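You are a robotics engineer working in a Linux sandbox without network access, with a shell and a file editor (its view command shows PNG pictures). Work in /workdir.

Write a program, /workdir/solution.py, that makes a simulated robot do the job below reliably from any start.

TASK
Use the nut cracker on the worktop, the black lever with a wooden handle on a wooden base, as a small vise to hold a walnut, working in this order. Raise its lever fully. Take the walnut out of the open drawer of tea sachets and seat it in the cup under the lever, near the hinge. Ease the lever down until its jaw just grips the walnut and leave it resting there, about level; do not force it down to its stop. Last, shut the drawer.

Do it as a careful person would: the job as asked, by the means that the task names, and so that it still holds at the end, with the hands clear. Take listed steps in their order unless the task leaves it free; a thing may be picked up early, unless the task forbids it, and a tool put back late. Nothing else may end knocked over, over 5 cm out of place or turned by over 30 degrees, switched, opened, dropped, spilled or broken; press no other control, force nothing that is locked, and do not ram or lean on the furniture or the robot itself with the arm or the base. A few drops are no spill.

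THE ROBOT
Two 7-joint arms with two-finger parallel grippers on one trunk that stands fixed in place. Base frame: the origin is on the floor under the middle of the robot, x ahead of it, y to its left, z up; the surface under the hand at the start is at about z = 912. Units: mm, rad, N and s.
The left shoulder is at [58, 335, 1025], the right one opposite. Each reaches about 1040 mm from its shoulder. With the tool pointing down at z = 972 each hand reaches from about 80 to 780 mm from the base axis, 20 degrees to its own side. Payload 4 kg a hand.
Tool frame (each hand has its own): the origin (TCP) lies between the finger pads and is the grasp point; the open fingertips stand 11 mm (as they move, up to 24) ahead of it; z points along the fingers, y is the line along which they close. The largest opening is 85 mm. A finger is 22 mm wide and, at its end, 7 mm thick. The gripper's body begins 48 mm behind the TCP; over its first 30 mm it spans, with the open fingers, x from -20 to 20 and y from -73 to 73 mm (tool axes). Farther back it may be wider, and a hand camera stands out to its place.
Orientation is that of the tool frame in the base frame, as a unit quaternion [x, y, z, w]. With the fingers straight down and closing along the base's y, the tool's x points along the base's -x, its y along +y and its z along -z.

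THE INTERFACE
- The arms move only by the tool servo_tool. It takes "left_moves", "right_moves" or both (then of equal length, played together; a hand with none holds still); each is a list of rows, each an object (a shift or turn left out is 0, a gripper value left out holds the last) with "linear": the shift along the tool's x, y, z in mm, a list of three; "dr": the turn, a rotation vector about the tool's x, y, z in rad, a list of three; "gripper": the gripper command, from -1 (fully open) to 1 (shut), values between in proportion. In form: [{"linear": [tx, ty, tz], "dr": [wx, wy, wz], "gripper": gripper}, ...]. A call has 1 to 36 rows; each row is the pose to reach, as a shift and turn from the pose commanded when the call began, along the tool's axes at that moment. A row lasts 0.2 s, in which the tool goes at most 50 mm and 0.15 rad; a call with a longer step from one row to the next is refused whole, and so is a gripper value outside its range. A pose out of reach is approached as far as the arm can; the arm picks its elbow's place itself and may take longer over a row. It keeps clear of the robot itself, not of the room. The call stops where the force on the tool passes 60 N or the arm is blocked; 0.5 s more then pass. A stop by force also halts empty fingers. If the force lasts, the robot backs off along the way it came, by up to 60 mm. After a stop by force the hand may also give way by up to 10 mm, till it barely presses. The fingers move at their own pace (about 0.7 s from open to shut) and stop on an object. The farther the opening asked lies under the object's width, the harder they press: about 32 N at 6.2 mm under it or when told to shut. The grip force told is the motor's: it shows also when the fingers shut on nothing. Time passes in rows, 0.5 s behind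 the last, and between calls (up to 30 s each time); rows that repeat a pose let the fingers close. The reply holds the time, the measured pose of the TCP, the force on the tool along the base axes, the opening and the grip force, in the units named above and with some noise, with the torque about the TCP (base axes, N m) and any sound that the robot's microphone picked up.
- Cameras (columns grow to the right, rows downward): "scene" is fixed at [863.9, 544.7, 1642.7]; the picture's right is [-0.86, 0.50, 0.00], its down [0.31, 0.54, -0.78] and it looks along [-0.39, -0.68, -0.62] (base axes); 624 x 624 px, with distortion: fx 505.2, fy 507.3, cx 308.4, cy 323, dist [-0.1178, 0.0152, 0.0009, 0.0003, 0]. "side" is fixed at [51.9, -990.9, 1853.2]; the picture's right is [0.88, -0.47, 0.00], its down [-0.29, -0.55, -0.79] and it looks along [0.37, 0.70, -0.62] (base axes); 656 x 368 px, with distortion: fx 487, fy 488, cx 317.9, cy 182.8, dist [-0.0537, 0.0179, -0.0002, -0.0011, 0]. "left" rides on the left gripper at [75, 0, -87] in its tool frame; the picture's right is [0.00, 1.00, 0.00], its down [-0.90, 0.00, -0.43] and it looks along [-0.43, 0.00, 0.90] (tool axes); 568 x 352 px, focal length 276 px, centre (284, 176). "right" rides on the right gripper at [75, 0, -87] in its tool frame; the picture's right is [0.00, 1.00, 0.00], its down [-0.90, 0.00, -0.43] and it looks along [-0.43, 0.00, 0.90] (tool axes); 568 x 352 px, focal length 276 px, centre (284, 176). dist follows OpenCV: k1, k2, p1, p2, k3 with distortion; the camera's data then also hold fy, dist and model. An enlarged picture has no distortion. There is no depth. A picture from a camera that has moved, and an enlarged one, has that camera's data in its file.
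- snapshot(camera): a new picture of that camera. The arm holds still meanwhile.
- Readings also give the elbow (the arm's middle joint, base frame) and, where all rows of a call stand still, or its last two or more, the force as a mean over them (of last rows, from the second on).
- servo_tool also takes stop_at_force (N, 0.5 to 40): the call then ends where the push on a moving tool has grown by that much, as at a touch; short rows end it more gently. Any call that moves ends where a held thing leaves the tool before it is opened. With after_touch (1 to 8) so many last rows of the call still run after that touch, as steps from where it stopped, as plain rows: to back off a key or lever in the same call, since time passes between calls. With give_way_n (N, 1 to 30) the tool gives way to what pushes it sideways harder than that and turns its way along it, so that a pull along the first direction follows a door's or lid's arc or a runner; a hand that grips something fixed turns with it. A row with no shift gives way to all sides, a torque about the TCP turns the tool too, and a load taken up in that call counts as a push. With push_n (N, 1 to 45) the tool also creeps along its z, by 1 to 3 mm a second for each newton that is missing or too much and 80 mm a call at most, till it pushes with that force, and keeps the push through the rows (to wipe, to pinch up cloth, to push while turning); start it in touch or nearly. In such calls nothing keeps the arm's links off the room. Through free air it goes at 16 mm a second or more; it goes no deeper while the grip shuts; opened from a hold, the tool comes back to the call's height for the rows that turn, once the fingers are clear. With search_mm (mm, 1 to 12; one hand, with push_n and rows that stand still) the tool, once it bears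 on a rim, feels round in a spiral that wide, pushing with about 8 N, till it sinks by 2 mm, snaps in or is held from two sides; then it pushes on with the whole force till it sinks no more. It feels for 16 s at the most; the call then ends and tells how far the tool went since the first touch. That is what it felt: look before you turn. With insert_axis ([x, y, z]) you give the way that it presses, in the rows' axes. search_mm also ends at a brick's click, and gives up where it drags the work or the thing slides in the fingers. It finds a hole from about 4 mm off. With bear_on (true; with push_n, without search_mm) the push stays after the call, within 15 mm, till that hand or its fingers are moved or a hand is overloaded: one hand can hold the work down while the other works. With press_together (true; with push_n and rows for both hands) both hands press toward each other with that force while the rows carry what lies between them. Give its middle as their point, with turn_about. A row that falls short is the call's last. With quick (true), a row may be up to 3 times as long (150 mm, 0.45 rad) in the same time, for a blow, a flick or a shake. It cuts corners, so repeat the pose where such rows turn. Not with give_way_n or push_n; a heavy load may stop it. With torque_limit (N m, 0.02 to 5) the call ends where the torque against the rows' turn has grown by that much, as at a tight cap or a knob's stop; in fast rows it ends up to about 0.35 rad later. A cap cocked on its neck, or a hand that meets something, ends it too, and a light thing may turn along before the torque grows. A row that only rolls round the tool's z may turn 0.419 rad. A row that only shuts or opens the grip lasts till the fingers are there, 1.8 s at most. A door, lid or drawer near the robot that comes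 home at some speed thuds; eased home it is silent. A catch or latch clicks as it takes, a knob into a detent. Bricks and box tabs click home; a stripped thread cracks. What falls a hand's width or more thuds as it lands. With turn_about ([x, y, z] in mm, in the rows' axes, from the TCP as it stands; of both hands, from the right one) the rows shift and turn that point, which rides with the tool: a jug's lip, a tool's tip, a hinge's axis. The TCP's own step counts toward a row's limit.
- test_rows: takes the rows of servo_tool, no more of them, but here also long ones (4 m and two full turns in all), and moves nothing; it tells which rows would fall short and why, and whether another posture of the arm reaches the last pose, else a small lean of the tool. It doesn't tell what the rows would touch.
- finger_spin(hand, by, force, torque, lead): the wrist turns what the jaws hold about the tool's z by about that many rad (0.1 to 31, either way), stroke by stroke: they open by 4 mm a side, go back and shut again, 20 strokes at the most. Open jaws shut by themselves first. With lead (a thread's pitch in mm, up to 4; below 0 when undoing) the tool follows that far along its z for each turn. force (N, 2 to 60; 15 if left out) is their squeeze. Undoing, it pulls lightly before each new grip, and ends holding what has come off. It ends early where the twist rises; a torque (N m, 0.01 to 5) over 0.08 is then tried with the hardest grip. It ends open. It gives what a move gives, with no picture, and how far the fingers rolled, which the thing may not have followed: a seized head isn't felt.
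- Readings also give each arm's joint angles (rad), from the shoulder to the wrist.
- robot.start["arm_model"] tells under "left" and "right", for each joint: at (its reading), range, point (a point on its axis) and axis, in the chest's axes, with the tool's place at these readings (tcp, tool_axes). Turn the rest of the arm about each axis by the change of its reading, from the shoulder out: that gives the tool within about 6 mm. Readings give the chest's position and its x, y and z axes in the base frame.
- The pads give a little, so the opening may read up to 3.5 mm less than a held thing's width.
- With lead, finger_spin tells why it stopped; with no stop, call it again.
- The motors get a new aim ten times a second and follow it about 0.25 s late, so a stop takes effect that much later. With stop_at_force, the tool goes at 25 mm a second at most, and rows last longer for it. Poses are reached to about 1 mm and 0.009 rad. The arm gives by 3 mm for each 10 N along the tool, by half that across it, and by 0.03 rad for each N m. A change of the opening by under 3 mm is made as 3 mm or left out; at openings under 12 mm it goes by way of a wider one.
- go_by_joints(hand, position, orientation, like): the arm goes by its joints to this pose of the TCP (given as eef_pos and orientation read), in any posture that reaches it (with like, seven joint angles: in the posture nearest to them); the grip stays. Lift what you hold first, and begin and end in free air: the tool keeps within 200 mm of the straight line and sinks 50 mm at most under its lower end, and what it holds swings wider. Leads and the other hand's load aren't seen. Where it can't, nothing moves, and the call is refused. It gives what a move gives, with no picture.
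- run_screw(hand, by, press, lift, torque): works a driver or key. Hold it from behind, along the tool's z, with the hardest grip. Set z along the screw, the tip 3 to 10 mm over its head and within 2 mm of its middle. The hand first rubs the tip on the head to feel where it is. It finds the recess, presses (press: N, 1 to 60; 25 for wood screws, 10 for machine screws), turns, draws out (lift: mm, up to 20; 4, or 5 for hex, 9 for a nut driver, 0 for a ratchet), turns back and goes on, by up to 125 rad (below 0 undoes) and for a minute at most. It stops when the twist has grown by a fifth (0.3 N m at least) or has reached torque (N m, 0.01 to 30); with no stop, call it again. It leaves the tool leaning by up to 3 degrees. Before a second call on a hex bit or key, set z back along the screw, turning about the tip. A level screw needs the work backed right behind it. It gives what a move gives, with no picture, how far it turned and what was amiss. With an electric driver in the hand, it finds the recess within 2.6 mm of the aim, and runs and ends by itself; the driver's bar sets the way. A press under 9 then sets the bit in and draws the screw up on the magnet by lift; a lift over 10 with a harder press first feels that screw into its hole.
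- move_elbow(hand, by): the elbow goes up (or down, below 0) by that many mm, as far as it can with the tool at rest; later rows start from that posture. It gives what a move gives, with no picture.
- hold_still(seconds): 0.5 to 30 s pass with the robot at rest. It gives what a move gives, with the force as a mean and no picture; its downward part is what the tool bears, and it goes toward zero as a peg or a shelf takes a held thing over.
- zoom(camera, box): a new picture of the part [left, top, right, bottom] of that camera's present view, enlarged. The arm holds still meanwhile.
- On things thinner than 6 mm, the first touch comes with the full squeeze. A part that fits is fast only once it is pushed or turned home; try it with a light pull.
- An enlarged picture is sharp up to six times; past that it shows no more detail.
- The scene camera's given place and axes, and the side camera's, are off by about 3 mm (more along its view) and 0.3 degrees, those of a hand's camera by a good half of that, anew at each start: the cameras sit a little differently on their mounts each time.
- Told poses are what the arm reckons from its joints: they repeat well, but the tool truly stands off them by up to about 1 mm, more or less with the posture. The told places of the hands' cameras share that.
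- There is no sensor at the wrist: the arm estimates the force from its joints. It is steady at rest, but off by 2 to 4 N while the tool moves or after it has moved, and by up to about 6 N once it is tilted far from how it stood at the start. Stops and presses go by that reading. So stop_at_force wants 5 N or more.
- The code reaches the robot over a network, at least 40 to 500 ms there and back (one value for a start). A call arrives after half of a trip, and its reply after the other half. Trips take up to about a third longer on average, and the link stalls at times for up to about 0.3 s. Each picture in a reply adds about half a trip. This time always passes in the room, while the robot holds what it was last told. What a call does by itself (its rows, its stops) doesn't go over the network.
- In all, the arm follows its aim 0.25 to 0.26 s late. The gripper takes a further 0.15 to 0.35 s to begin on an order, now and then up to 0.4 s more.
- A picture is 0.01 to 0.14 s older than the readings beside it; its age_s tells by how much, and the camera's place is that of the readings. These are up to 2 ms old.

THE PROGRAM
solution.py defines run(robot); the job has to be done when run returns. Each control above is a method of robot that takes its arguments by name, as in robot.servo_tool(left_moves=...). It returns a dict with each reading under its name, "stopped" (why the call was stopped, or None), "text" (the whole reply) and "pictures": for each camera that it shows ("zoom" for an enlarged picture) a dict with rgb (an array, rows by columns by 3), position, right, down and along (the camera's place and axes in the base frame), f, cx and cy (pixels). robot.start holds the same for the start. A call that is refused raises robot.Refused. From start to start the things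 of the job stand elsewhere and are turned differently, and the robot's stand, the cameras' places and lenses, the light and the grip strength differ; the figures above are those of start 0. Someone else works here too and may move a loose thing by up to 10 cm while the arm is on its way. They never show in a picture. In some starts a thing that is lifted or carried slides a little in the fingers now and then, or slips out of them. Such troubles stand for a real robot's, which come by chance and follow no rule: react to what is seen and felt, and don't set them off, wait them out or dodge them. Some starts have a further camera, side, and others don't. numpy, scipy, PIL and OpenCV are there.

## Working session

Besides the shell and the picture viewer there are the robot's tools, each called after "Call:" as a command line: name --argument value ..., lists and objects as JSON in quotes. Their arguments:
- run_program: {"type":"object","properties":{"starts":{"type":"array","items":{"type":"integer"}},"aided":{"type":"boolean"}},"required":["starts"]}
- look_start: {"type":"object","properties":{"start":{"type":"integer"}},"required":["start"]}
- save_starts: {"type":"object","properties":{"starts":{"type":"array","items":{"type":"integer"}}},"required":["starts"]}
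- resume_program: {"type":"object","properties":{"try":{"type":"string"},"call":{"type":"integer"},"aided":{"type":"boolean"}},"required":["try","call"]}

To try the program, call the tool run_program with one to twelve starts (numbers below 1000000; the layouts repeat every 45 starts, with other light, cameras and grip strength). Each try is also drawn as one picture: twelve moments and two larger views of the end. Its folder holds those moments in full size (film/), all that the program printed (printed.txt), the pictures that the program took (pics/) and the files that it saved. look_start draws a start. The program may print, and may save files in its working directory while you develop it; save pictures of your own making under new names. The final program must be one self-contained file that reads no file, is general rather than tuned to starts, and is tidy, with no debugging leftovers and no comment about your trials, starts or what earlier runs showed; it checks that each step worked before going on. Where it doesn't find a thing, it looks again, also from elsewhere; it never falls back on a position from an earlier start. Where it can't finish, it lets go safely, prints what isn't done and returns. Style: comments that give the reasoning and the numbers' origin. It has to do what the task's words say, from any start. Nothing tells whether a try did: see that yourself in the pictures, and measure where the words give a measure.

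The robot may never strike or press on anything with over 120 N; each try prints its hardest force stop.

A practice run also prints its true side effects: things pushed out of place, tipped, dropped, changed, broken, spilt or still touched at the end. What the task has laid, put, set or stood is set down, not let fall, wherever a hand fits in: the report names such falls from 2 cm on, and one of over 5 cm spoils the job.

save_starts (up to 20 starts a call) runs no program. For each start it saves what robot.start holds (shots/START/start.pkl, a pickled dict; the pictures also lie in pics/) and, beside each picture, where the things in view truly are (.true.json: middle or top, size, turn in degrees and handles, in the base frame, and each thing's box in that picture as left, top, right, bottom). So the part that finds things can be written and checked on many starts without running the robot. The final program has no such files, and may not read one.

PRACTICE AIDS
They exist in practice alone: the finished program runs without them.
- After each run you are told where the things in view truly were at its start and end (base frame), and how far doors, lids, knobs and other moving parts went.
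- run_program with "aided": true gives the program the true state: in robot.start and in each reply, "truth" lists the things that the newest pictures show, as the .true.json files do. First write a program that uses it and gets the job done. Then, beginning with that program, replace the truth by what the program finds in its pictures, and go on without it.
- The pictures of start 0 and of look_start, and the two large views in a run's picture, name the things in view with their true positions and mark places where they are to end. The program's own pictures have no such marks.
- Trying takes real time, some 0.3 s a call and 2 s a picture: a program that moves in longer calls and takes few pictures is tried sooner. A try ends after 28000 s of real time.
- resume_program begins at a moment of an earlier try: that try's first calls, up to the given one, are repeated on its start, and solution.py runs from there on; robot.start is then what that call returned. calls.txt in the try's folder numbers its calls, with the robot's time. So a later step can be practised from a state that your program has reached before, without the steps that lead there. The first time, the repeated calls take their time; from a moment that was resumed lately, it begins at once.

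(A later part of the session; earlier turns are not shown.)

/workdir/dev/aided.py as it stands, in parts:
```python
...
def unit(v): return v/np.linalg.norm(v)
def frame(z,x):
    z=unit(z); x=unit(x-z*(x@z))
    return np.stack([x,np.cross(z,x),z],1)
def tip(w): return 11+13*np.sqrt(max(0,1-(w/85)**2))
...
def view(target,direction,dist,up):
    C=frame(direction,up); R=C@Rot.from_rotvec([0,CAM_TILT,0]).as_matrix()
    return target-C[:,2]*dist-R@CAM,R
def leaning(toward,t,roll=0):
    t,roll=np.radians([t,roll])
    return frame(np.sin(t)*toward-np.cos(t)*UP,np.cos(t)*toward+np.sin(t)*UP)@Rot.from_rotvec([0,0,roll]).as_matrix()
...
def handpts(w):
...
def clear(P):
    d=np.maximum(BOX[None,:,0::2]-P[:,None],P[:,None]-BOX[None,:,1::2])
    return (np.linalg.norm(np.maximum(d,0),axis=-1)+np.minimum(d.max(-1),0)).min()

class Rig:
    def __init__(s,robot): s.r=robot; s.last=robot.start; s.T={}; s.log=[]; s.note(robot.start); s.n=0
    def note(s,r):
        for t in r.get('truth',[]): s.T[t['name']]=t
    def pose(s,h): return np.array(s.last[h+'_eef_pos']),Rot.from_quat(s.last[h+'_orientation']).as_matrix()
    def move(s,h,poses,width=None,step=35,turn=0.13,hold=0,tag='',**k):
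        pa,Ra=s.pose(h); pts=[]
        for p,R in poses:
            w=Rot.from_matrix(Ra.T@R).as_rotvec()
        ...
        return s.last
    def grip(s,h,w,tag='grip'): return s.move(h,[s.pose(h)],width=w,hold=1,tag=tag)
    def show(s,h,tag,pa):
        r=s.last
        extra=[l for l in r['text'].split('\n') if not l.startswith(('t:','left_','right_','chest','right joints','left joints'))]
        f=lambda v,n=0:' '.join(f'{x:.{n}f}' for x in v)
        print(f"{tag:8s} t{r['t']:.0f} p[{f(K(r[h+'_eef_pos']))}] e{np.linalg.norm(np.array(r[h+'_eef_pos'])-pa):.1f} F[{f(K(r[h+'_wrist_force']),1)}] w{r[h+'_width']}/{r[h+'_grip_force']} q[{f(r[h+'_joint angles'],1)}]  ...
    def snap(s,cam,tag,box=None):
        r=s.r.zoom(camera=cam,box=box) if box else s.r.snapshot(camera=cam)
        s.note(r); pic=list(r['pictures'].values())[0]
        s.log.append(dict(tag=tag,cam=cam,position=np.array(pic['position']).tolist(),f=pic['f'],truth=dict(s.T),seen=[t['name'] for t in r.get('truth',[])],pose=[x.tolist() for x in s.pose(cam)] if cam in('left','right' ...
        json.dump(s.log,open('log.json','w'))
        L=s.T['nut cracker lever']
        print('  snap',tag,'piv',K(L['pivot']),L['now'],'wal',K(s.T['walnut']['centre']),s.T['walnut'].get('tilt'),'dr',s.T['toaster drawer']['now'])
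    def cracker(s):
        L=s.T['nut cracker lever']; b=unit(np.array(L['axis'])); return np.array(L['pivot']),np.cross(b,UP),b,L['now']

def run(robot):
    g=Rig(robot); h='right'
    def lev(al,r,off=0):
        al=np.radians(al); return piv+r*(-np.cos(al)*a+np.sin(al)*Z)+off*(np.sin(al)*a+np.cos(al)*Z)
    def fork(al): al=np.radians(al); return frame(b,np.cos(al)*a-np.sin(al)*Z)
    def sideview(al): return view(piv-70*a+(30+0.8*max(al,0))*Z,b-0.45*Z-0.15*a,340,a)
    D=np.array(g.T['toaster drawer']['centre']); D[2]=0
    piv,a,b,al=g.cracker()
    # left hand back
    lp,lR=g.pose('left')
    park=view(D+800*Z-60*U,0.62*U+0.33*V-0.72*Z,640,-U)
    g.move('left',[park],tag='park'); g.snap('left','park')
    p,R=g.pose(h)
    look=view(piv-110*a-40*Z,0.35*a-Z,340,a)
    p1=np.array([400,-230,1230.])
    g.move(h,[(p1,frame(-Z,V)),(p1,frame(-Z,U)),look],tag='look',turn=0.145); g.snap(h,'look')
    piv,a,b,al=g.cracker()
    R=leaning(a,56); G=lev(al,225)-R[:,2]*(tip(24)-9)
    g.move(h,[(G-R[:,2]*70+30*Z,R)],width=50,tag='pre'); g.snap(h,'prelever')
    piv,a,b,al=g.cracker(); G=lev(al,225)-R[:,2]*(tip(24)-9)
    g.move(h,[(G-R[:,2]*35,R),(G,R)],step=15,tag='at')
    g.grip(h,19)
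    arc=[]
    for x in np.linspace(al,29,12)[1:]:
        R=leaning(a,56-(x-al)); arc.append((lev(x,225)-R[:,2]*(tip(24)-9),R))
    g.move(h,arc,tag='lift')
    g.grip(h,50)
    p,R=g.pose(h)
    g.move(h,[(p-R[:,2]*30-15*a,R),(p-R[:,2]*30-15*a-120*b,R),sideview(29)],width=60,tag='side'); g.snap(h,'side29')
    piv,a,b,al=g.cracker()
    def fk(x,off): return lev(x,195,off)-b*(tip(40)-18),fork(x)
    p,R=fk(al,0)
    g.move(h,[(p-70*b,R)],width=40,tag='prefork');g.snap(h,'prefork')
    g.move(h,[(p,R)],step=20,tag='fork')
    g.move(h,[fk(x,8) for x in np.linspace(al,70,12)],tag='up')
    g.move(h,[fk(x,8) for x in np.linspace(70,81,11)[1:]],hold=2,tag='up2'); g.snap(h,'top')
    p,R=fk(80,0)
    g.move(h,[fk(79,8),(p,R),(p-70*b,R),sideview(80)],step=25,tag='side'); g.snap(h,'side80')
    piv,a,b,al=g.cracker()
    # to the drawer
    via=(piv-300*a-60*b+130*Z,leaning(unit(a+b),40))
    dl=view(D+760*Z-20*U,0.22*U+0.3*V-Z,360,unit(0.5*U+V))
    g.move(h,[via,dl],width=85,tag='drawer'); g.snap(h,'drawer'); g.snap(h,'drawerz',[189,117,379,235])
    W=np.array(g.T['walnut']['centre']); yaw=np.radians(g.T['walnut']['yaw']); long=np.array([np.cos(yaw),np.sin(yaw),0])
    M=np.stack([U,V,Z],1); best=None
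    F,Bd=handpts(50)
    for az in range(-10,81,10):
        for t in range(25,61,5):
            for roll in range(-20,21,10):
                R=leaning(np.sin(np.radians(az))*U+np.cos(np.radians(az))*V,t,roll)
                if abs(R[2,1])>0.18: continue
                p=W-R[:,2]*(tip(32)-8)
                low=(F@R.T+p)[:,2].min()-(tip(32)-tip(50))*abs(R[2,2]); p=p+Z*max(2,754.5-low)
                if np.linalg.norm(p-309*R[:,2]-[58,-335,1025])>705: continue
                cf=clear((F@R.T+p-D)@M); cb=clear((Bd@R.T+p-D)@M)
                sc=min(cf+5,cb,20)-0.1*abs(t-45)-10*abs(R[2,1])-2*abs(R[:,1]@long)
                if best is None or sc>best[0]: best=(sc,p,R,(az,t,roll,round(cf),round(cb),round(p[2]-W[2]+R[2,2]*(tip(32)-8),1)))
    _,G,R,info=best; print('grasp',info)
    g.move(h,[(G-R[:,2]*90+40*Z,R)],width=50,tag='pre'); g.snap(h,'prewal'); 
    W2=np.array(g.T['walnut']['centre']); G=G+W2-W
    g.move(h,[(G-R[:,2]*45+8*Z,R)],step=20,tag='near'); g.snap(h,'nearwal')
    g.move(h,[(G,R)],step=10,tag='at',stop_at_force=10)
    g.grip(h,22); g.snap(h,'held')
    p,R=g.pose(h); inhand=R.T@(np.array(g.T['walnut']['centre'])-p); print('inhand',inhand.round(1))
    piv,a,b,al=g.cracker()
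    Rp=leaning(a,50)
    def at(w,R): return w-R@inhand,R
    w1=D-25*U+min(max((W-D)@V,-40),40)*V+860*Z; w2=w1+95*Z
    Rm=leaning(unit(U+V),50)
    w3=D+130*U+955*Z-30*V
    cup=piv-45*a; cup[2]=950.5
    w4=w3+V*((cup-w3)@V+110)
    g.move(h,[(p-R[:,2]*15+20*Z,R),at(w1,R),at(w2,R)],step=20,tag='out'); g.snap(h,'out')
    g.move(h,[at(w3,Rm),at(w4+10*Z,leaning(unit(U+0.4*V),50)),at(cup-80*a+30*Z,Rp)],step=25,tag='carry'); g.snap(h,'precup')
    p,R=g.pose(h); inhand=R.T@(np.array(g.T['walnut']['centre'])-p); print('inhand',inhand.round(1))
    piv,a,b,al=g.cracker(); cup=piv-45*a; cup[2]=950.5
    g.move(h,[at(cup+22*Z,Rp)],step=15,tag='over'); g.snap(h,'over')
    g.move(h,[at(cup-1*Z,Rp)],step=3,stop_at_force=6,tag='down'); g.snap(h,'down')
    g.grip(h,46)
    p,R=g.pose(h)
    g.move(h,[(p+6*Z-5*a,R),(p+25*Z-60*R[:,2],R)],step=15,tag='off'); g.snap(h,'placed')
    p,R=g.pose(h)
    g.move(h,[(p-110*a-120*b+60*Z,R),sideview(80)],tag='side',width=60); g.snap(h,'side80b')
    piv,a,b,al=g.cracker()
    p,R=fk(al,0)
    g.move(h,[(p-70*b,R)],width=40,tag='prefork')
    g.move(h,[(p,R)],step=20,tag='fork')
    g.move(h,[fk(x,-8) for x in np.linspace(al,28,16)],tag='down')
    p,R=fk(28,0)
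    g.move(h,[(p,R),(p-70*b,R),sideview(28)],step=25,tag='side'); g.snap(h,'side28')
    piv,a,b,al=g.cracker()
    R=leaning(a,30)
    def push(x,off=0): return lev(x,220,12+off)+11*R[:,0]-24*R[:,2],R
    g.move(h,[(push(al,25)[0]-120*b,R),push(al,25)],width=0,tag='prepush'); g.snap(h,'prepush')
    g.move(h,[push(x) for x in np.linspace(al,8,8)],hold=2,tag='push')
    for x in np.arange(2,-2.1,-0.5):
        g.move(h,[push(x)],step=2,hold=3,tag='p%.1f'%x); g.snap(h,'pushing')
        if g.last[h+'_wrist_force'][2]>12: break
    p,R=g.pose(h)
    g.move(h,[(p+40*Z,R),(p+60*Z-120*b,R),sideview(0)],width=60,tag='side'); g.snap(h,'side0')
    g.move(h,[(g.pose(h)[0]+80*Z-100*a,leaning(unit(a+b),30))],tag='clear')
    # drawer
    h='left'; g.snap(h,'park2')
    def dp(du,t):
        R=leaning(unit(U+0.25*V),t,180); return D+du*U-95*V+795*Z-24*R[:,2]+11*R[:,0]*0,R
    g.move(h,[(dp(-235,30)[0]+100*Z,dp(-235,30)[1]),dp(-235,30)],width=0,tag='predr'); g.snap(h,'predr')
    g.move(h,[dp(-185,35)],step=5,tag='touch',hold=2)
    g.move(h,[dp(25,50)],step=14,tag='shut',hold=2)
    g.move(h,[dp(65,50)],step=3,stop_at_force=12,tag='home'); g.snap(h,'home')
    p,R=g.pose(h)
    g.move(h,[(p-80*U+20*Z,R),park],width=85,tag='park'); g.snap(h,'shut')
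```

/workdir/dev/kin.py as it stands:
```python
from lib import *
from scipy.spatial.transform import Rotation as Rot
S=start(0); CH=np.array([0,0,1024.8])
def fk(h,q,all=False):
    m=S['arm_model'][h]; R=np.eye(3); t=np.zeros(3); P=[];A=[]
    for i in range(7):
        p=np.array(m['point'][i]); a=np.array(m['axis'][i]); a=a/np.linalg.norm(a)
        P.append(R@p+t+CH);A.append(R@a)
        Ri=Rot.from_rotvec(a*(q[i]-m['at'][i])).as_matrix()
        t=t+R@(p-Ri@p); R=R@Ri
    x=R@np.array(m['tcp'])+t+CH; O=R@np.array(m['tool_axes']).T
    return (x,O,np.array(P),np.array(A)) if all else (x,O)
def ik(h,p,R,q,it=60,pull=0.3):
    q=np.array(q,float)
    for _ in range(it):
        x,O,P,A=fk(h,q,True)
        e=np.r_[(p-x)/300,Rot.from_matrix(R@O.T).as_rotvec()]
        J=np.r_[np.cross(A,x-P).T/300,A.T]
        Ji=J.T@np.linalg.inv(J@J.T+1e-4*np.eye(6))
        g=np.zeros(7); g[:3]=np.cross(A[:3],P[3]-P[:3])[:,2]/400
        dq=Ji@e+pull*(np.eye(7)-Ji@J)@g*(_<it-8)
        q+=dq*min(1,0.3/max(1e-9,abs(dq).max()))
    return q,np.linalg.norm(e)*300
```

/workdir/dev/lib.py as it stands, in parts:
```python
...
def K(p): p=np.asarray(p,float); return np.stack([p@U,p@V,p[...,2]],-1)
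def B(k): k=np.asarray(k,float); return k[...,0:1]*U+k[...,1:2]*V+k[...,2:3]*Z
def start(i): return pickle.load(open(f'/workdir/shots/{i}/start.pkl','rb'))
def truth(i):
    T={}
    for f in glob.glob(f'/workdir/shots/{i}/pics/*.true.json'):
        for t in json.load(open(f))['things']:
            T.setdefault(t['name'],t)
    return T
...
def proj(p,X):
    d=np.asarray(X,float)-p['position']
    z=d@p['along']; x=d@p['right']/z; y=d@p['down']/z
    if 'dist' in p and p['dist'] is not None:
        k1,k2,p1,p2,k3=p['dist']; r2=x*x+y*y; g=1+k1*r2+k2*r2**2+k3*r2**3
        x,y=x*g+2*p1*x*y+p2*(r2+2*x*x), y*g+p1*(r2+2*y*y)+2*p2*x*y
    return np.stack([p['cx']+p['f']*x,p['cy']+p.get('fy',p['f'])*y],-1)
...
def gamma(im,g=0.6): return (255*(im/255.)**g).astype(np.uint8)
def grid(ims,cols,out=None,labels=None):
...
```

```bash
cd /workdir; cut -c1-200 runs/006_start0/printed.txt | head -82
```

```text
park     t3 p[37 364 1197] e2.5 F[1.2 0.2 -0.5] w85.2/0.0 q[-1.1 0.4 -2.6 1.7 0.7 1.8 2.6] el[-262 437 1407]  ['the left upper arm leant on something, up to 49 N', 'hardest press of base, trunk or arm
  snap park piv [722.7, 181.0, 975.0] -6.0 wal [367.0, 542.4, 766.0] 0 dr 250.0
look     t11 p[510 182 1140] e2.2 F[1.4 -1.4 1.0] w85.2/0.1 q[0.7 0.2 -0.0 1.7 0.8 1.4 -1.7] el[286 -120 1439]  ['the left upper arm leant on something, up to 53 N', 'hardest press of base, trunk or a
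  snap look piv [722.7, 181.0, 975.0] -6.0 wal [367.0, 542.4, 766.0] 0 dr 250.0
pre      t14 p[429 182 1029] e0.8 F[0.6 -1.6 1.6] w50.4/0.0 q[1.0 0.4 -0.1 1.9 1.0 1.4 -2.3] el[251 -32 1414]  ['the left upper arm leant on something, up to 53 N', 'hardest press of base, trunk or ar
  snap prelever piv [722.7, 181.0, 975.0] -6.0 wal [367.0, 542.4, 766.0] 0 dr 250.0
at       t16 p[488 181 960] e0.7 F[-1.1 1.8 2.7] w50.4/0.0 q[0.9 0.5 -0.0 2.0 1.1 1.2 -2.5] el[263 13 1393]  ['the left upper arm leant on something, up to 52 N', 'hardest press of base, trunk or arm 
grip     t18 p[487 181 960] e0.9 F[-2.5 -0.6 2.5] w24.0/19.3 q[0.9 0.5 -0.0 2.1 1.1 1.2 -2.5] el[262 12 1393]  ['the left upper arm leant on something, up to 50 N', 'hardest press of base, trunk or ar
lift     t20 p[520 181 1098] e0.7 F[-3.0 -3.5 -0.6] w24.0/18.9 q[0.4 0.2 -0.1 1.5 0.4 1.3 -1.3] el[315 -112 1436]  ['the left upper arm leant on something, up to 51 N', 'hardest press of base, trunk o
grip     t22 p[521 181 1098] e0.9 F[-0.6 -2.2 -1.0] w50.4/0.1 q[0.4 0.2 -0.1 1.5 0.4 1.3 -1.3] el[315 -112 1436]  ['the left upper arm leant on something, up to 48 N', 'hardest press of base, trunk or
side     t25 p[541 37 1124] e131.3 F[1.5 -1.2 1.8] w60.4/0.2 q[0.3 -0.3 0.2 1.9 0.1 1.0 -0.9] el[228 -286 1432] stopped in row 10 (left hand): the arm was blocked (upper arm on something outside); the
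  snap side29 piv [722.0, 181.7, 975.0] 27.7 wal [367.0, 542.4, 766.0] 0 dr 250.0
prefork  t29 p[548 105 1066] e2.4 F[-0.3 3.0 -1.4] w40.4/0.0 q[1.4 -1.2 1.7 2.5 -1.4 0.4 0.8] el[521 -498 1174]  ['hardest press of base, trunk or arm so far: 60 N', 'stops so far: 1']
  snap prefork piv [722.0, 181.7, 975.0] 27.7 wal [367.0, 542.4, 766.0] 0 dr 250.0
fork     t31 p[549 178 1065] e0.4 F[-1.3 3.0 -0.6] w40.4/0.0 q[1.7 -1.1 1.8 2.4 -1.9 0.5 1.3] el[584 -407 1213]  ['hardest press of base, trunk or arm so far: 60 N', 'stops so far: 1']
up       t34 p[662 177 1161] e0.6 F[-1.9 4.7 -2.8] w40.8/1.0 q[1.8 -1.6 1.1 2.0 -2.1 -0.4 0.6] el[629 -419 1032]  ['hardest press of base, trunk or arm so far: 60 N', 'stops so far: 1']
up2      t36 p[698 177 1169] e0.9 F[-4.7 2.5 -3.1] w41.2/1.7 q[1.8 -1.6 1.1 1.9 -2.2 -0.5 0.6] el[636 -407 1032]  ['hardest press of base, trunk or arm so far: 60 N', 'stops so far: 1']
  snap top piv [723.4, 181.7, 975.0] 80.0 wal [367.0, 542.4, 766.0] 0 dr 250.0
side     t41 p[655 -29 1165] e1.8 F[0.1 3.6 -1.9] w40.4/0.0 q[1.4 -1.5 0.6 2.0 -2.0 -1.1 1.6] el[527 -526 1072]  ['hardest press of base, trunk or arm so far: 60 N', 'stops so far: 1']
  snap side80 piv [724.8, 181.7, 975.0] 80.0 wal [367.0, 542.4, 766.0] 0 dr 250.0
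drawer   t46 p[315 450 983] e2.9 F[-0.2 1.6 0.3] w85.2/0.0 q[1.3 0.6 0.6 1.7 -2.6 -0.3 2.1] el[164 4 1381]  ['hardest press of base, trunk or arm so far: 60 N', 'stops so far: 1']
  snap drawer piv [724.8, 181.7, 975.0] 80.0 wal [367.0, 542.4, 766.0] 0 dr 250.0
  snap drawerz piv [724.8, 181.7, 975.0] 80.0 wal [367.0, 542.4, 766.0] 0 dr 250.0
grasp (70, 35, 0, 62, 21, np.float64(2.0))
pre      t48 p[311 522 895] e1.1 F[0.6 1.6 -0.5] w50.4/0.1 q[1.1 1.0 0.2 0.8 -2.7 -1.2 1.6] el[185 162 1236]  ['hardest press of base, trunk or arm so far: 60 N', 'stops so far: 1']
  snap prewal piv [724.8, 181.7, 975.0] 80.0 wal [367.0, 542.4, 766.0] 0 dr 250.0
near     t50 p[335 530 825] e0.6 F[0.6 -0.2 0.6] w50.4/0.1 q[1.0 1.1 0.1 0.9 -2.6 -1.1 1.5] el[202 183 1203]  ['hardest press of base, trunk or arm so far: 60 N', 'stops so far: 1']
  snap nearwal piv [724.8, 181.7, 975.0] 80.0 wal [367.0, 542.4, 766.0] 0 dr 250.0
at       t52 p[358 539 780] e0.6 F[0.3 1.0 -1.1] w50.4/0.1 q[1.0 1.2 0.1 0.8 -2.6 -1.0 1.5] el[215 198 1174]  ['hardest press of base, trunk or arm so far: 60 N', 'stops so far: 1']
grip     t54 p[358 539 780] e0.1 F[-0.0 1.0 -1.1] w35.6/32.3 q[1.0 1.2 0.1 0.8 -2.6 -1.0 1.5] el[215 198 1174]  ['hardest press of base, trunk or arm so far: 60 N', 'stops so far: 1']
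  snap held piv [724.8, 181.7, 975.0] 80.0 wal [367.0, 542.4, 766.0] 0 dr 250.0
inhand [-0.9 -0.1 17. ]
out      t56 p[368 539 969] e1.1 F[1.6 1.7 -2.1] w34.8/31.9 q[0.9 1.0 0.1 0.6 -2.6 -1.4 1.8] el[233 166 1244]  ['hardest press of base, trunk or arm so far: 60 N', 'stops so far: 1']
  snap out piv [724.8, 181.7, 975.0] 80.0 wal [376.2, 541.6, 955.0] 1 dr 250.0
carry    t62 p[586 180 992] e1.7 F[-0.6 0.4 -1.3] w34.8/31.6 q[1.1 0.4 0.7 2.0 -2.2 -0.7 1.2] el[222 -13 1402]  ['hardest press of base, trunk or arm so far: 60 N', 'stops so far: 1']
  snap precup piv [724.8, 181.7, 975.0] 80.0 wal [598.2, 181.0, 980.0] 15 dr 250.0
inhand [-1.1 -0.6 16.6]
over     t64 p[668 181 984] e0.4 F[0.9 1.3 -1.0] w32.8/27.5 q[0.9 0.5 0.7 1.9 -2.2 -0.5 1.3] el[258 18 1389]  ['hardest press of base, trunk or arm so far: 60 N', 'stops so far: 1']
  snap over piv [724.8, 181.7, 975.0] 80.0 wal [675.3, 181.7, 972.0] 14 dr 250.0
down     t66 p[668 182 966] e4.7 F[2.9 0.8 1.1] w32.8/26.9 q[0.9 0.6 0.7 2.0 -2.2 -0.5 1.2] el[254 34 1380] stopped in row 8 (right hand): the force on the tool changed by as much as was asked; the co
  snap down piv [724.8, 181.7, 975.0] 80.0 wal [675.3, 183.1, 954.0] 14 dr 250.0
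grip     t67 p[668 182 966] e0.1 F[2.9 0.4 0.8] w45.6/0.1 q[0.9 0.6 0.7 2.0 -2.2 -0.5 1.2] el[254 35 1379]  ['hardest press of base, trunk or arm so far: 60 N', 'stops so far: 1']
off      t69 p[621 181 1029] e1.0 F[0.4 -1.6 -2.0] w45.6/0.0 q[1.0 0.4 0.7 1.9 -2.3 -0.8 1.3] el[246 -33 1413]  ['hardest press of base, trunk or arm so far: 60 N', 'stops so far: 1']
  snap placed piv [724.8, 181.7, 975.0] 80.0 wal [671.8, 188.1, 952.0] 37 dr 250.0
side     t73 p[656 -28 1164] e1.3 F[-0.2 2.1 1.0] w59.6/0.0 q[1.4 -1.4 0.7 2.0 -2.1 -1.1 1.6] el[508 -536 1090]  ['hardest press of base, trunk or arm so far: 60 N', 'stops so far: 1']
  snap side80b piv [724.8, 181.7, 975.0] 80.0 wal [671.8, 188.1, 952.0] 37 dr 250.0
prefork  t76 p[692 107 1167] e1.2 F[0.1 2.5 -2.1] w39.6/0.0 q[1.6 -1.6 1.1 1.9 -2.4 -0.6 0.8] el[596 -463 1020]  ['hardest press of base, trunk or arm so far: 60 N', 'stops so far: 1']
fork     t77 p[691 177 1167] e0.5 F[-0.0 4.0 -3.1] w39.6/0.0 q[1.8 -1.5 1.2 1.9 -2.4 -0.4 0.7] el[627 -421 1060]  ['hardest press of base, trunk or arm so far: 60 N', 'stops so far: 1']
down     t81 p[549 178 1059] e0.6 F[-1.1 4.0 -2.0] w39.6/0.1 q[1.7 -1.2 1.8 2.4 -2.0 0.5 1.4] el[591 -412 1196]  ['hardest press of base, trunk or arm so far: 60 N', 'stops so far: 1']
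side     t84 p[656 -30 1123] e1.0 F[-0.9 2.9 -1.7] w39.6/0.2 q[0.9 -0.6 1.5 2.1 -0.7 0.7 0.3] el[305 -429 1370]  ['hardest press of base, trunk or arm so far: 60 N', 'stops so far: 1']
  snap side28 piv [724.8, 181.7, 975.0] 28.0 wal [671.8, 188.1, 952.0] 38 dr 250.0
prepush  t88 p[546 183 1138] e1.6 F[1.8 0.7 1.7] w0.0/25.9 q[0.2 0.2 -0.4 1.5 0.6 1.4 -1.4] el[327 -124 1437]  ['hardest press of base, trunk or arm so far: 60 N', 'stops so far: 1']
  snap prepush piv [724.8, 181.7, 975.0] 28.0 wal [671.8, 188.1, 952.0] 38 dr 250.0
push     t90 p[507 181 1044] e1.1 F[0.6 1.6 1.7] w0.0/25.5 q[0.3 0.2 -0.4 1.7 0.7 1.2 -1.7] el[328 -108 1434]  ['hardest press of base, trunk or arm so far: 60 N', 'stops so far: 1']
p2.0     t94 p[504 181 1021] e0.7 F[1.1 -2.8 0.7] w0.0/26.0 q[0.3 0.3 -0.4 1.8 0.7 1.1 -1.7] el[330 -98 1432]  ['hardest press of base, trunk or arm so far: 60 N', 'stops so far: 1']
  snap pushing piv [724.8, 181.7, 975.0] 1.2 wal [671.8, 188.1, 952.0] 38 dr 250.0
p1.5     t96 p[502 182 1019] e0.8 F[0.9 -1.2 0.1] w0.0/25.3 q[0.3 0.3 -0.4 1.8 0.7 1.1 -1.8] el[331 -98 1431]  ['hardest press of base, trunk or arm so far: 60 N', 'stops so far: 1']
  snap pushing piv [724.8, 181.7, 975.0] 1.2 wal [671.8, 188.1, 952.0] 38 dr 250.0
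p1.0     t97 p[502 182 1018] e0.5 F[0.5 -0.8 1.0] w0.0/26.1 q[0.3 0.3 -0.4 1.8 0.7 1.1 -1.8] el[332 -96 1431]  ['hardest press of base, trunk or arm so far: 60 N', 'stops so far: 1']
  snap pushing piv [724.8, 181.7, 975.0] 1.2 wal [671.8, 188.1, 952.0] 38 dr 250.0
p0.5     t99 p[502 181 1016] e0.7 F[1.0 -1.1 1.2] w0.0/25.6 q[0.3 0.3 -0.4 1.8 0.7 1.1 -1.8] el[331 -96 1431]  ['hardest press of base, trunk or arm so far: 60 N', 'stops so far: 1']
  snap pushing piv [724.8, 181.7, 975.0] 0.7 wal [671.8, 188.1, 952.0] 40 dr 250.0
p0.0     t100 p[502 182 1013] e0.2 F[1.6 -2.6 3.3] w0.0/25.7 q[0.3 0.3 -0.4 1.8 0.7 1.1 -1.8] el[332 -94 1430]  ['hardest press of base, trunk or arm so far: 60 N', 'stops so far: 1']
  snap pushing piv [724.8, 181.7, 975.0] -0.0 wal [672.5, 187.4, 951.0] 42 dr 250.0
p-0.5    t102 p[502 182 1012] e0.8 F[1.8 -2.1 3.0] w0.0/25.2 q[0.3 0.3 -0.4 1.8 0.7 1.1 -1.8] el[332 -93 1430]  ['hardest press of base, trunk or arm so far: 60 N', 'stops so far: 1']
  snap pushing piv [724.8, 181.7, 975.0] -0.4 wal [672.5, 187.4, 951.0] 43 dr 250.0
p-1.0    t103 p[502 182 1010] e0.9 F[1.6 -1.1 3.7] w0.0/25.5 q[0.3 0.3 -0.4 1.8 0.7 1.1 -1.8] el[332 -93 1430]  ['hardest press of base, trunk or arm so far: 60 N', 'stops so far: 1']
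  snap pushing piv [724.8, 181.7, 975.0] -0.7 wal [671.8, 186.7, 951.0] 45 dr 250.0
p-1.5    t105 p[502 182 1009] e1.8 F[-1.1 -1.6 5.9] w0.0/25.6 q[0.3 0.3 -0.4 1.8 0.7 1.1 -1.8] el[332 -93 1430]  ['hardest press of base, trunk or arm so far: 60 N', 'stops so far: 1']
  snap pushing piv [724.8, 181.7, 975.0] -1.0 wal [672.5, 186.0, 951.0] 45 dr 250.0
p-2.0    t107 p[502 182 1008] e2.2 F[-1.3 -0.9 11.2] w0.0/21.7 q[0.3 0.3 -0.4 1.8 0.7 1.1 -1.8] el[332 -93 1430]  ['hardest press of base, trunk or arm so far: 60 N', 'stops so far: 1']
  snap pushing piv [724.8, 181.7, 975.0] -1.3 wal [673.2, 186.7, 951.0] 46 dr 250.0
side     t110 p[657 -30 1095] e5.4 F[-0.1 2.5 -1.4] w60.0/0.2 q[1.0 -0.9 1.4 2.2 -0.1 0.5 -0.2] el[348 -520 1276]  ['hardest press of base, trunk or arm so far: 60 N', 'stops so far: 1']
  snap side0 piv [724.8, 181.7, 975.0] -0.3 wal [672.5, 186.0, 951.0] 46 dr 250.0
clear    t113 p[556 -30 1176] e1.0 F[1.8 0.1 1.1] w60.0/0.0 q[0.6 -0.5 0.6 1.9 0.3 1.2 -0.1] el[252 -382 1399]  ['hardest press of base, trunk or arm so far: 60 N', 'stops so far: 1']
  snap park2 piv [724.8, 181.7, 975.0] -0.3 wal [672.5, 186.0, 951.0] 46 dr 250.0
predr    t114 p[46 370 1178] e386.0 F[-0.1 0.1 -0.4] w30.0/1.8 q[-1.1 0.4 -2.5 1.8 0.7 1.8 2.6] el[-266 434 1408] stopped in row 2 (left hand): the arm was blocked (upper arm on something outside); th
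  snap predr piv [724.8, 181.7, 975.0] -0.3 wal [672.5, 186.0, 951.0] 46 dr 250.0
touch    t118 p[70 378 1127] e122.9 F[-0.2 -0.2 0.0] w0.0/25.8 q[-1.2 0.4 -2.5 1.9 0.8 1.5 2.6] el[-272 422 1411] stopped in row 13 (left hand): the arm was blocked (upper arm on something outside); t
shut     t126 p[359 435 873] e80.3 F[-0.2 -1.1 -0.3] w0.0/25.7 q[-0.1 0.8 -0.9 2.2 2.3 0.7 1.1] el[-4 502 1326] stopped in row 30 (left hand): the arm was blocked (upper arm on something outside); the
home     t130 p[398 440 866] e72.1 F[-1.0 0.8 -0.4] w0.0/25.3 q[-0.0 0.8 -0.8 2.1 2.5 0.7 1.1] el[22 501 1309] stopped in row 15 (left hand): the arm was blocked (upper arm on something outside); the 
  snap home piv [724.8, 181.7, 975.0] -0.3 wal [672.5, 186.0, 951.0] 46 dr 250.0
```

```bash
cd /workdir/dev; python3 -c "
from lib import *
P=lambda i,c: start(i)['pictures'][c]
ims=[]
for i,c in [(0,'side'),(3,'scene'),(37,'scene'),(24,'side'),(3,'left'),(4,'left')]:
    p=P(i,c); im=gamma(p['rgb'],0.6); d=K(truth(i)['toaster drawer']['centre'])
    for dv,col in((0,(255,0,0)),(60,(255,255,0))):
        for du in (-320,-570):
            X=B(np.array([[d[0]+du,d[1]+dv,z] for z in np.linspace(0,1640,60)]))
            ok=(X-p['position'])@p['along']>50
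            q=proj(p,X[ok]); q=q[(abs(q)<900).all(1)]
            cv2.polylines(im,[q.astype(np.int32)],False,col,1)
    ims.append(im)
grid([ims[1],ims[2],ims[0],ims[3],ims[4],ims[5]],3,'o.png')
"
```

```text
(no output)
```

View /workdir/dev/o.png

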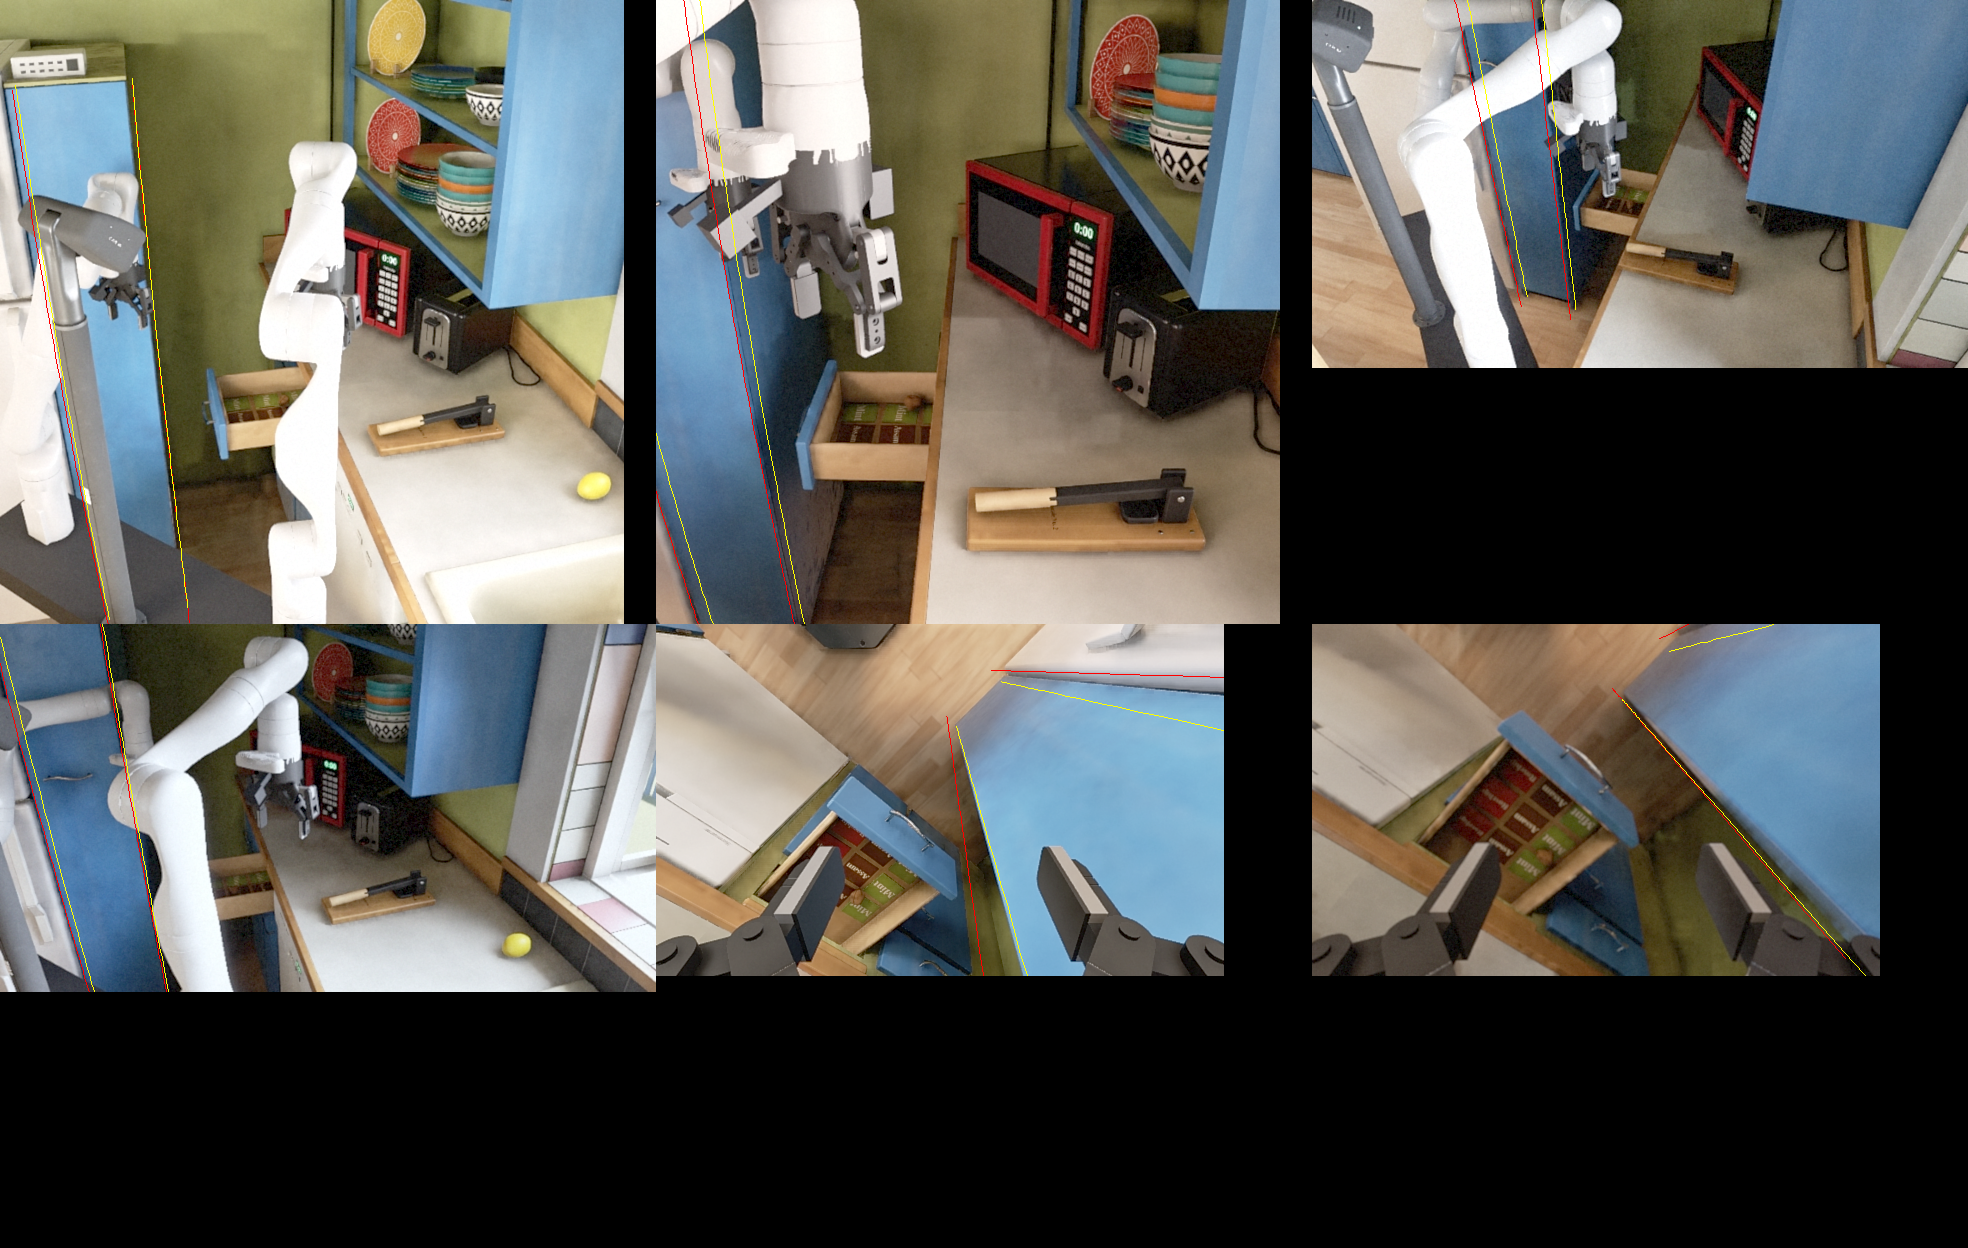

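```bash
cd /workdir; python3 - <<'E'
s=open('dev/aided.py').read()
s=s.replace("class Rig:","""SH=np.array([60,-335,1025.])
def posture(p,R):
    w=p-309*R[:,2]-SH; d=min(np.linalg.norm(w),733)
    q1=np.arctan2(w[1],w[0]); q4=np.arccos(np.clip((d*d-421**2-314**2)/(2*421*314),-1,1))
    q2=np.arctan2(np.hypot(w[0],w[1]),w[2])-np.arctan2(314*np.sin(q4),421+314*np.cos(q4))
    e=(Rot.from_euler('ZY',[q1,q2+q4]).inv()*Rot.from_matrix(R)).as_euler('ZYZ')
    return [q1,q2,0,q4,-e[0],e[1],(2*np.pi-e[2])%(2*np.pi)-np.pi]

class Rig:""")
s=s.replace("    def grip(s,h,w","""    def hop(s,p,R,tag='hop'):
        q=posture(p,R)
        try: s.last=s.r.go_by_joints(hand='right',position=p.tolist(),orientation=Rot.from_matrix(R).as_quat().tolist(),like=[float(x) for x in q])
        except s.r.Refused as e: print('REFUSED',tag,e); return s.move('right',[(p,R)],tag=tag)
        s.show('right','J'+tag,p)
    def grip(s,h,w""")
s=s.replace("'right joints','left joints'))]","'right joints','left joints','hardest','stops so','stopped in'))]")
a=s.index("def run(robot):")
s=s[:a]+'''def run(robot):
    g=Rig(robot); h='right'
    def lev(al,r,off=0):
        al=np.radians(al); return piv+r*(-np.cos(al)*a+np.sin(al)*Z)+off*(np.sin(al)*a+np.cos(al)*Z)
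    def fork(al):
        t=np.radians(np.interp(al,[28,80],[20,0])); al=np.radians(al)
        return frame(b*np.cos(t)-np.sin(t)*(np.sin(al)*a+np.cos(al)*Z),np.cos(al)*a-np.sin(al)*Z)
    def fk(x,off,back=0):
        R=fork(x); return lev(x,195)+off*R[:,1]*np.sign(R[:,1]@(a+Z))-R[:,2]*(tip(40)-18+back),R
    def sideview(al): return view(piv-70*a+(30+0.8*max(al,0))*Z,b-0.55*Z-0.2*a,300,a)
    D=np.array(g.T['toaster drawer']['centre']); D[2]=0
    piv,a,b,al=g.cracker()
    lp,lR=g.pose('left')
    g.move('left',[(np.array([350,270,1330.]),lR)],tag='park'); g.snap('left','park')
    look=view(piv-110*a-40*Z,0.35*a-Z,340,a)
    g.hop(*look,tag='look'); g.snap(h,'look')
    piv,a,b,al=g.cracker()
    R=leaning(a,56); G=lev(al,225)-R[:,2]*(tip(24)-9)
    g.move(h,[(G-R[:,2]*70+30*Z,R)],width=50,tag='pre'); g.snap(h,'prelever')
    piv,a,b,al=g.cracker(); G=lev(al,225)-R[:,2]*(tip(24)-9)
    g.move(h,[(G-R[:,2]*35,R),(G,R)],step=15,tag='at')
    g.grip(h,19)
    arc=[]
    for x in np.linspace(al,30,12)[1:]:
        R=leaning(a,56-(x-al)); arc.append((lev(x,225)-R[:,2]*(tip(24)-9),R))
    g.move(h,arc,tag='lift')
    g.grip(h,50)
    p,R=g.pose(h)
    g.move(h,[(p-R[:,2]*30-20*a,R),(p-R[:,2]*10-20*a-100*b,R)],width=60,tag='off'); g.hop(*sideview(29),tag='side'); g.snap(h,'side29')
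    piv,a,b,al=g.cracker()
    g.move(h,[fk(al,0,70)],width=40,tag='prefork')
    g.move(h,[fk(al,0)],step=20,tag='fork')
    g.move(h,[fk(x,8) for x in np.linspace(al,70,12)],tag='up')
    g.move(h,[fk(x,8) for x in np.linspace(70,81,11)[1:]],hold=2,tag='up2')
    g.move(h,[fk(79,8),fk(80,0),fk(80,0,70)],step=25,tag='off'); g.hop(*sideview(80),tag='side'); g.snap(h,'side80')
    piv,a,b,al=g.cracker()
    # to the drawer
    via=(piv-260*a-60*b+130*Z,leaning(unit(a+b),30))
    dl=view(D+760*Z-20*U,0.22*U+0.3*V-Z,360,unit(0.5*U+V))
    g.hop(*via,tag='via'); g.hop(*dl,tag='drawer'); g.grip(h,85); g.snap(h,'drawer'); g.snap(h,'drawerz',[189,117,379,235])
    W=np.array(g.T['walnut']['centre'])
    M=np.stack([U,V,Z],1); best=None
    F,Bd=handpts(50)
    for az in range(-10,81,10):
        for t in range(25,61,5):
            for roll in range(-20,21,10):
                R=leaning(np.sin(np.radians(az))*U+np.cos(np.radians(az))*V,t,roll)
                if abs(R[2,1])>0.18: continue
                p=W-R[:,2]*(tip(32)-8)
                low=(F@R.T+p)[:,2].min()-(tip(32)-tip(50))*abs(R[2,2]); p=p+Z*max(2,754.5-low)
                if np.linalg.norm(p-309*R[:,2]-[58,-335,1025])>705: continue
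                cf=clear((F@R.T+p-D)@M); cb=clear((Bd@R.T+p-D)@M)
                sc=min(cf+5,cb,20)-0.1*abs(t-45)-10*abs(R[2,1])
                if best is None or sc>best[0]: best=(sc,p,R,(az,t,roll,round(cf),round(cb),round(p[2]-W[2]+R[2,2]*(tip(32)-8),1)))
    _,G,R,info=best; print('grasp',info,np.round(posture(G,R),1))
    g.move(h,[(G-R[:,2]*90+40*Z,R)],width=50,tag='pre'); g.snap(h,'prewal'); 
    W2=np.array(g.T['walnut']['centre']); G=G+W2-W
    g.move(h,[(G-R[:,2]*45+8*Z,R)],step=20,tag='near'); g.snap(h,'nearwal')
    g.move(h,[(G,R)],step=10,tag='at',stop_at_force=10)
    g.grip(h,22); g.snap(h,'held')
    p,R=g.pose(h); inhand=R.T@(np.array(g.T['walnut']['centre'])-p); print('inhand',inhand.round(1))
    piv,a,b,al=g.cracker()
    Rp=leaning(a,50)
    def at(w,R): return w-R@inhand,R
    w1=D-25*U+min(max((W-D)@V,-40),40)*V+860*Z; w2=w1+95*Z
    Rm=leaning(unit(U+V),50)
    w3=D+130*U+955*Z-30*V
    cup=piv-45*a; cup[2]=950.5
    w4=w3+V*((cup-w3)@V+110)
    g.move(h,[(p-R[:,2]*15+20*Z,R),at(w1,R),at(w2,R)],step=20,tag='out'); g.snap(h,'out')
    g.move(h,[at(w3,Rm),at(w4+10*Z,leaning(unit(U+0.4*V),50)),at(cup-80*a+30*Z,Rp)],step=25,tag='carry'); g.snap(h,'precup')
    p,R=g.pose(h); inhand=R.T@(np.array(g.T['walnut']['centre'])-p); print('inhand',inhand.round(1))
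    piv,a,b,al=g.cracker(); cup=piv-45*a; cup[2]=950.5
    g.move(h,[at(cup+22*Z,Rp)],step=15,tag='over'); g.snap(h,'over')
    g.move(h,[at(cup-1*Z,Rp)],step=3,stop_at_force=6,tag='down'); g.snap(h,'down')
    g.grip(h,g.last['right_width']+4); robot.hold_still(seconds=0.5); g.grip(h,46)
    p,R=g.pose(h)
    g.move(h,[(p+6*Z-5*a,R),(p+25*Z-60*R[:,2],R)],step=15,tag='off'); g.snap(h,'placed')
    p,R=g.pose(h)
    g.move(h,[(p-60*a-130*b+60*Z,R)],tag='off',width=60); g.hop(*sideview(80),tag='side'); g.snap(h,'side80b')
    piv,a,b,al=g.cracker()
    g.move(h,[fk(al,0,70)],width=40,tag='prefork')
    g.move(h,[fk(al,0)],step=20,tag='fork')
    g.move(h,[fk(x,-8) for x in np.linspace(al,28,16)],tag='down')
    g.move(h,[fk(28,0),fk(28,0,70)],step=25,tag='off'); g.hop(*sideview(28),tag='side'); g.snap(h,'side28')
    piv,a,b,al=g.cracker()
    R=leaning(a,30)
    def push(x,off=0): return lev(x,220,12+off)+11*R[:,0]-24*R[:,2],R
    g.hop(push(al,25)[0]-100*b,R,tag='beside')
    g.move(h,[push(al,25)],width=0,tag='prepush'); g.snap(h,'prepush')
    g.move(h,[push(x) for x in np.linspace(al,8,8)],hold=2,tag='push')
    g.move(h,[push(x) for x in np.linspace(8,-3,25)[1:]],stop_at_force=6,tag='ease'); g.snap(h,'pushing')
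    p,R=g.pose(h)
    g.move(h,[(p+40*Z,R),(p+80*Z-100*b,R)],width=60,tag='off'); g.hop(*sideview(0),tag='side'); g.snap(h,'side0')
    # drawer
    g.hop(*via,tag='via')
    dv=view(D+790*Z-80*U,0.5*U+0.45*V-Z,450,unit(U+V))
    g.hop(*dv,tag='dview'); g.grip(h,85); g.snap(h,'dview')
    def dp(du,t,up=0):
        R=leaning(unit(U+0.6*V),t,180); return D+du*U-92*V+(795+up)*Z-24*R[:,2],R
    g.hop(*dp(-240,35,130),tag='above')
    g.move(h,[dp(-240,35)],width=0,tag='predr')
    g.move(h,[dp(-185,35)],step=5,tag='touch',hold=2)
    g.move(h,[dp(25,50)],step=14,tag='shut',hold=2)
    g.move(h,[dp(65,50)],step=3,stop_at_force=12,tag='home'); g.snap(h,'home')
    p,R=g.pose(h)
    g.move(h,[(p-80*U+20*Z,R),(p-160*U+180*Z,R)],width=85,tag='off'); g.hop(*dv,tag='dview'); g.snap(h,'shut')
'''
open('dev/aided.py','w').write(s)
E
cp dev/aided.py solution.py; cd dev; python3 -c "
from kin import *
import aided
for q in ([0.3,0.5,0,1.9,1.0,1.2,-2.3],[0.1,0.7,0,1.5,-1.8,1.5,0.4]):
    print(q,np.round(aided.posture(*fk('right',q)),2))"
```

```text
[0.3, 0.5, 0, 1.9, 1.0, 1.2, -2.3] [ 0.31  0.5   0.    1.9   0.99  1.21 -2.31]
[0.1, 0.7, 0, 1.5, -1.8, 1.5, 0.4] [ 0.11  0.7   0.    1.5  -1.81  1.49  0.4 ]
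```

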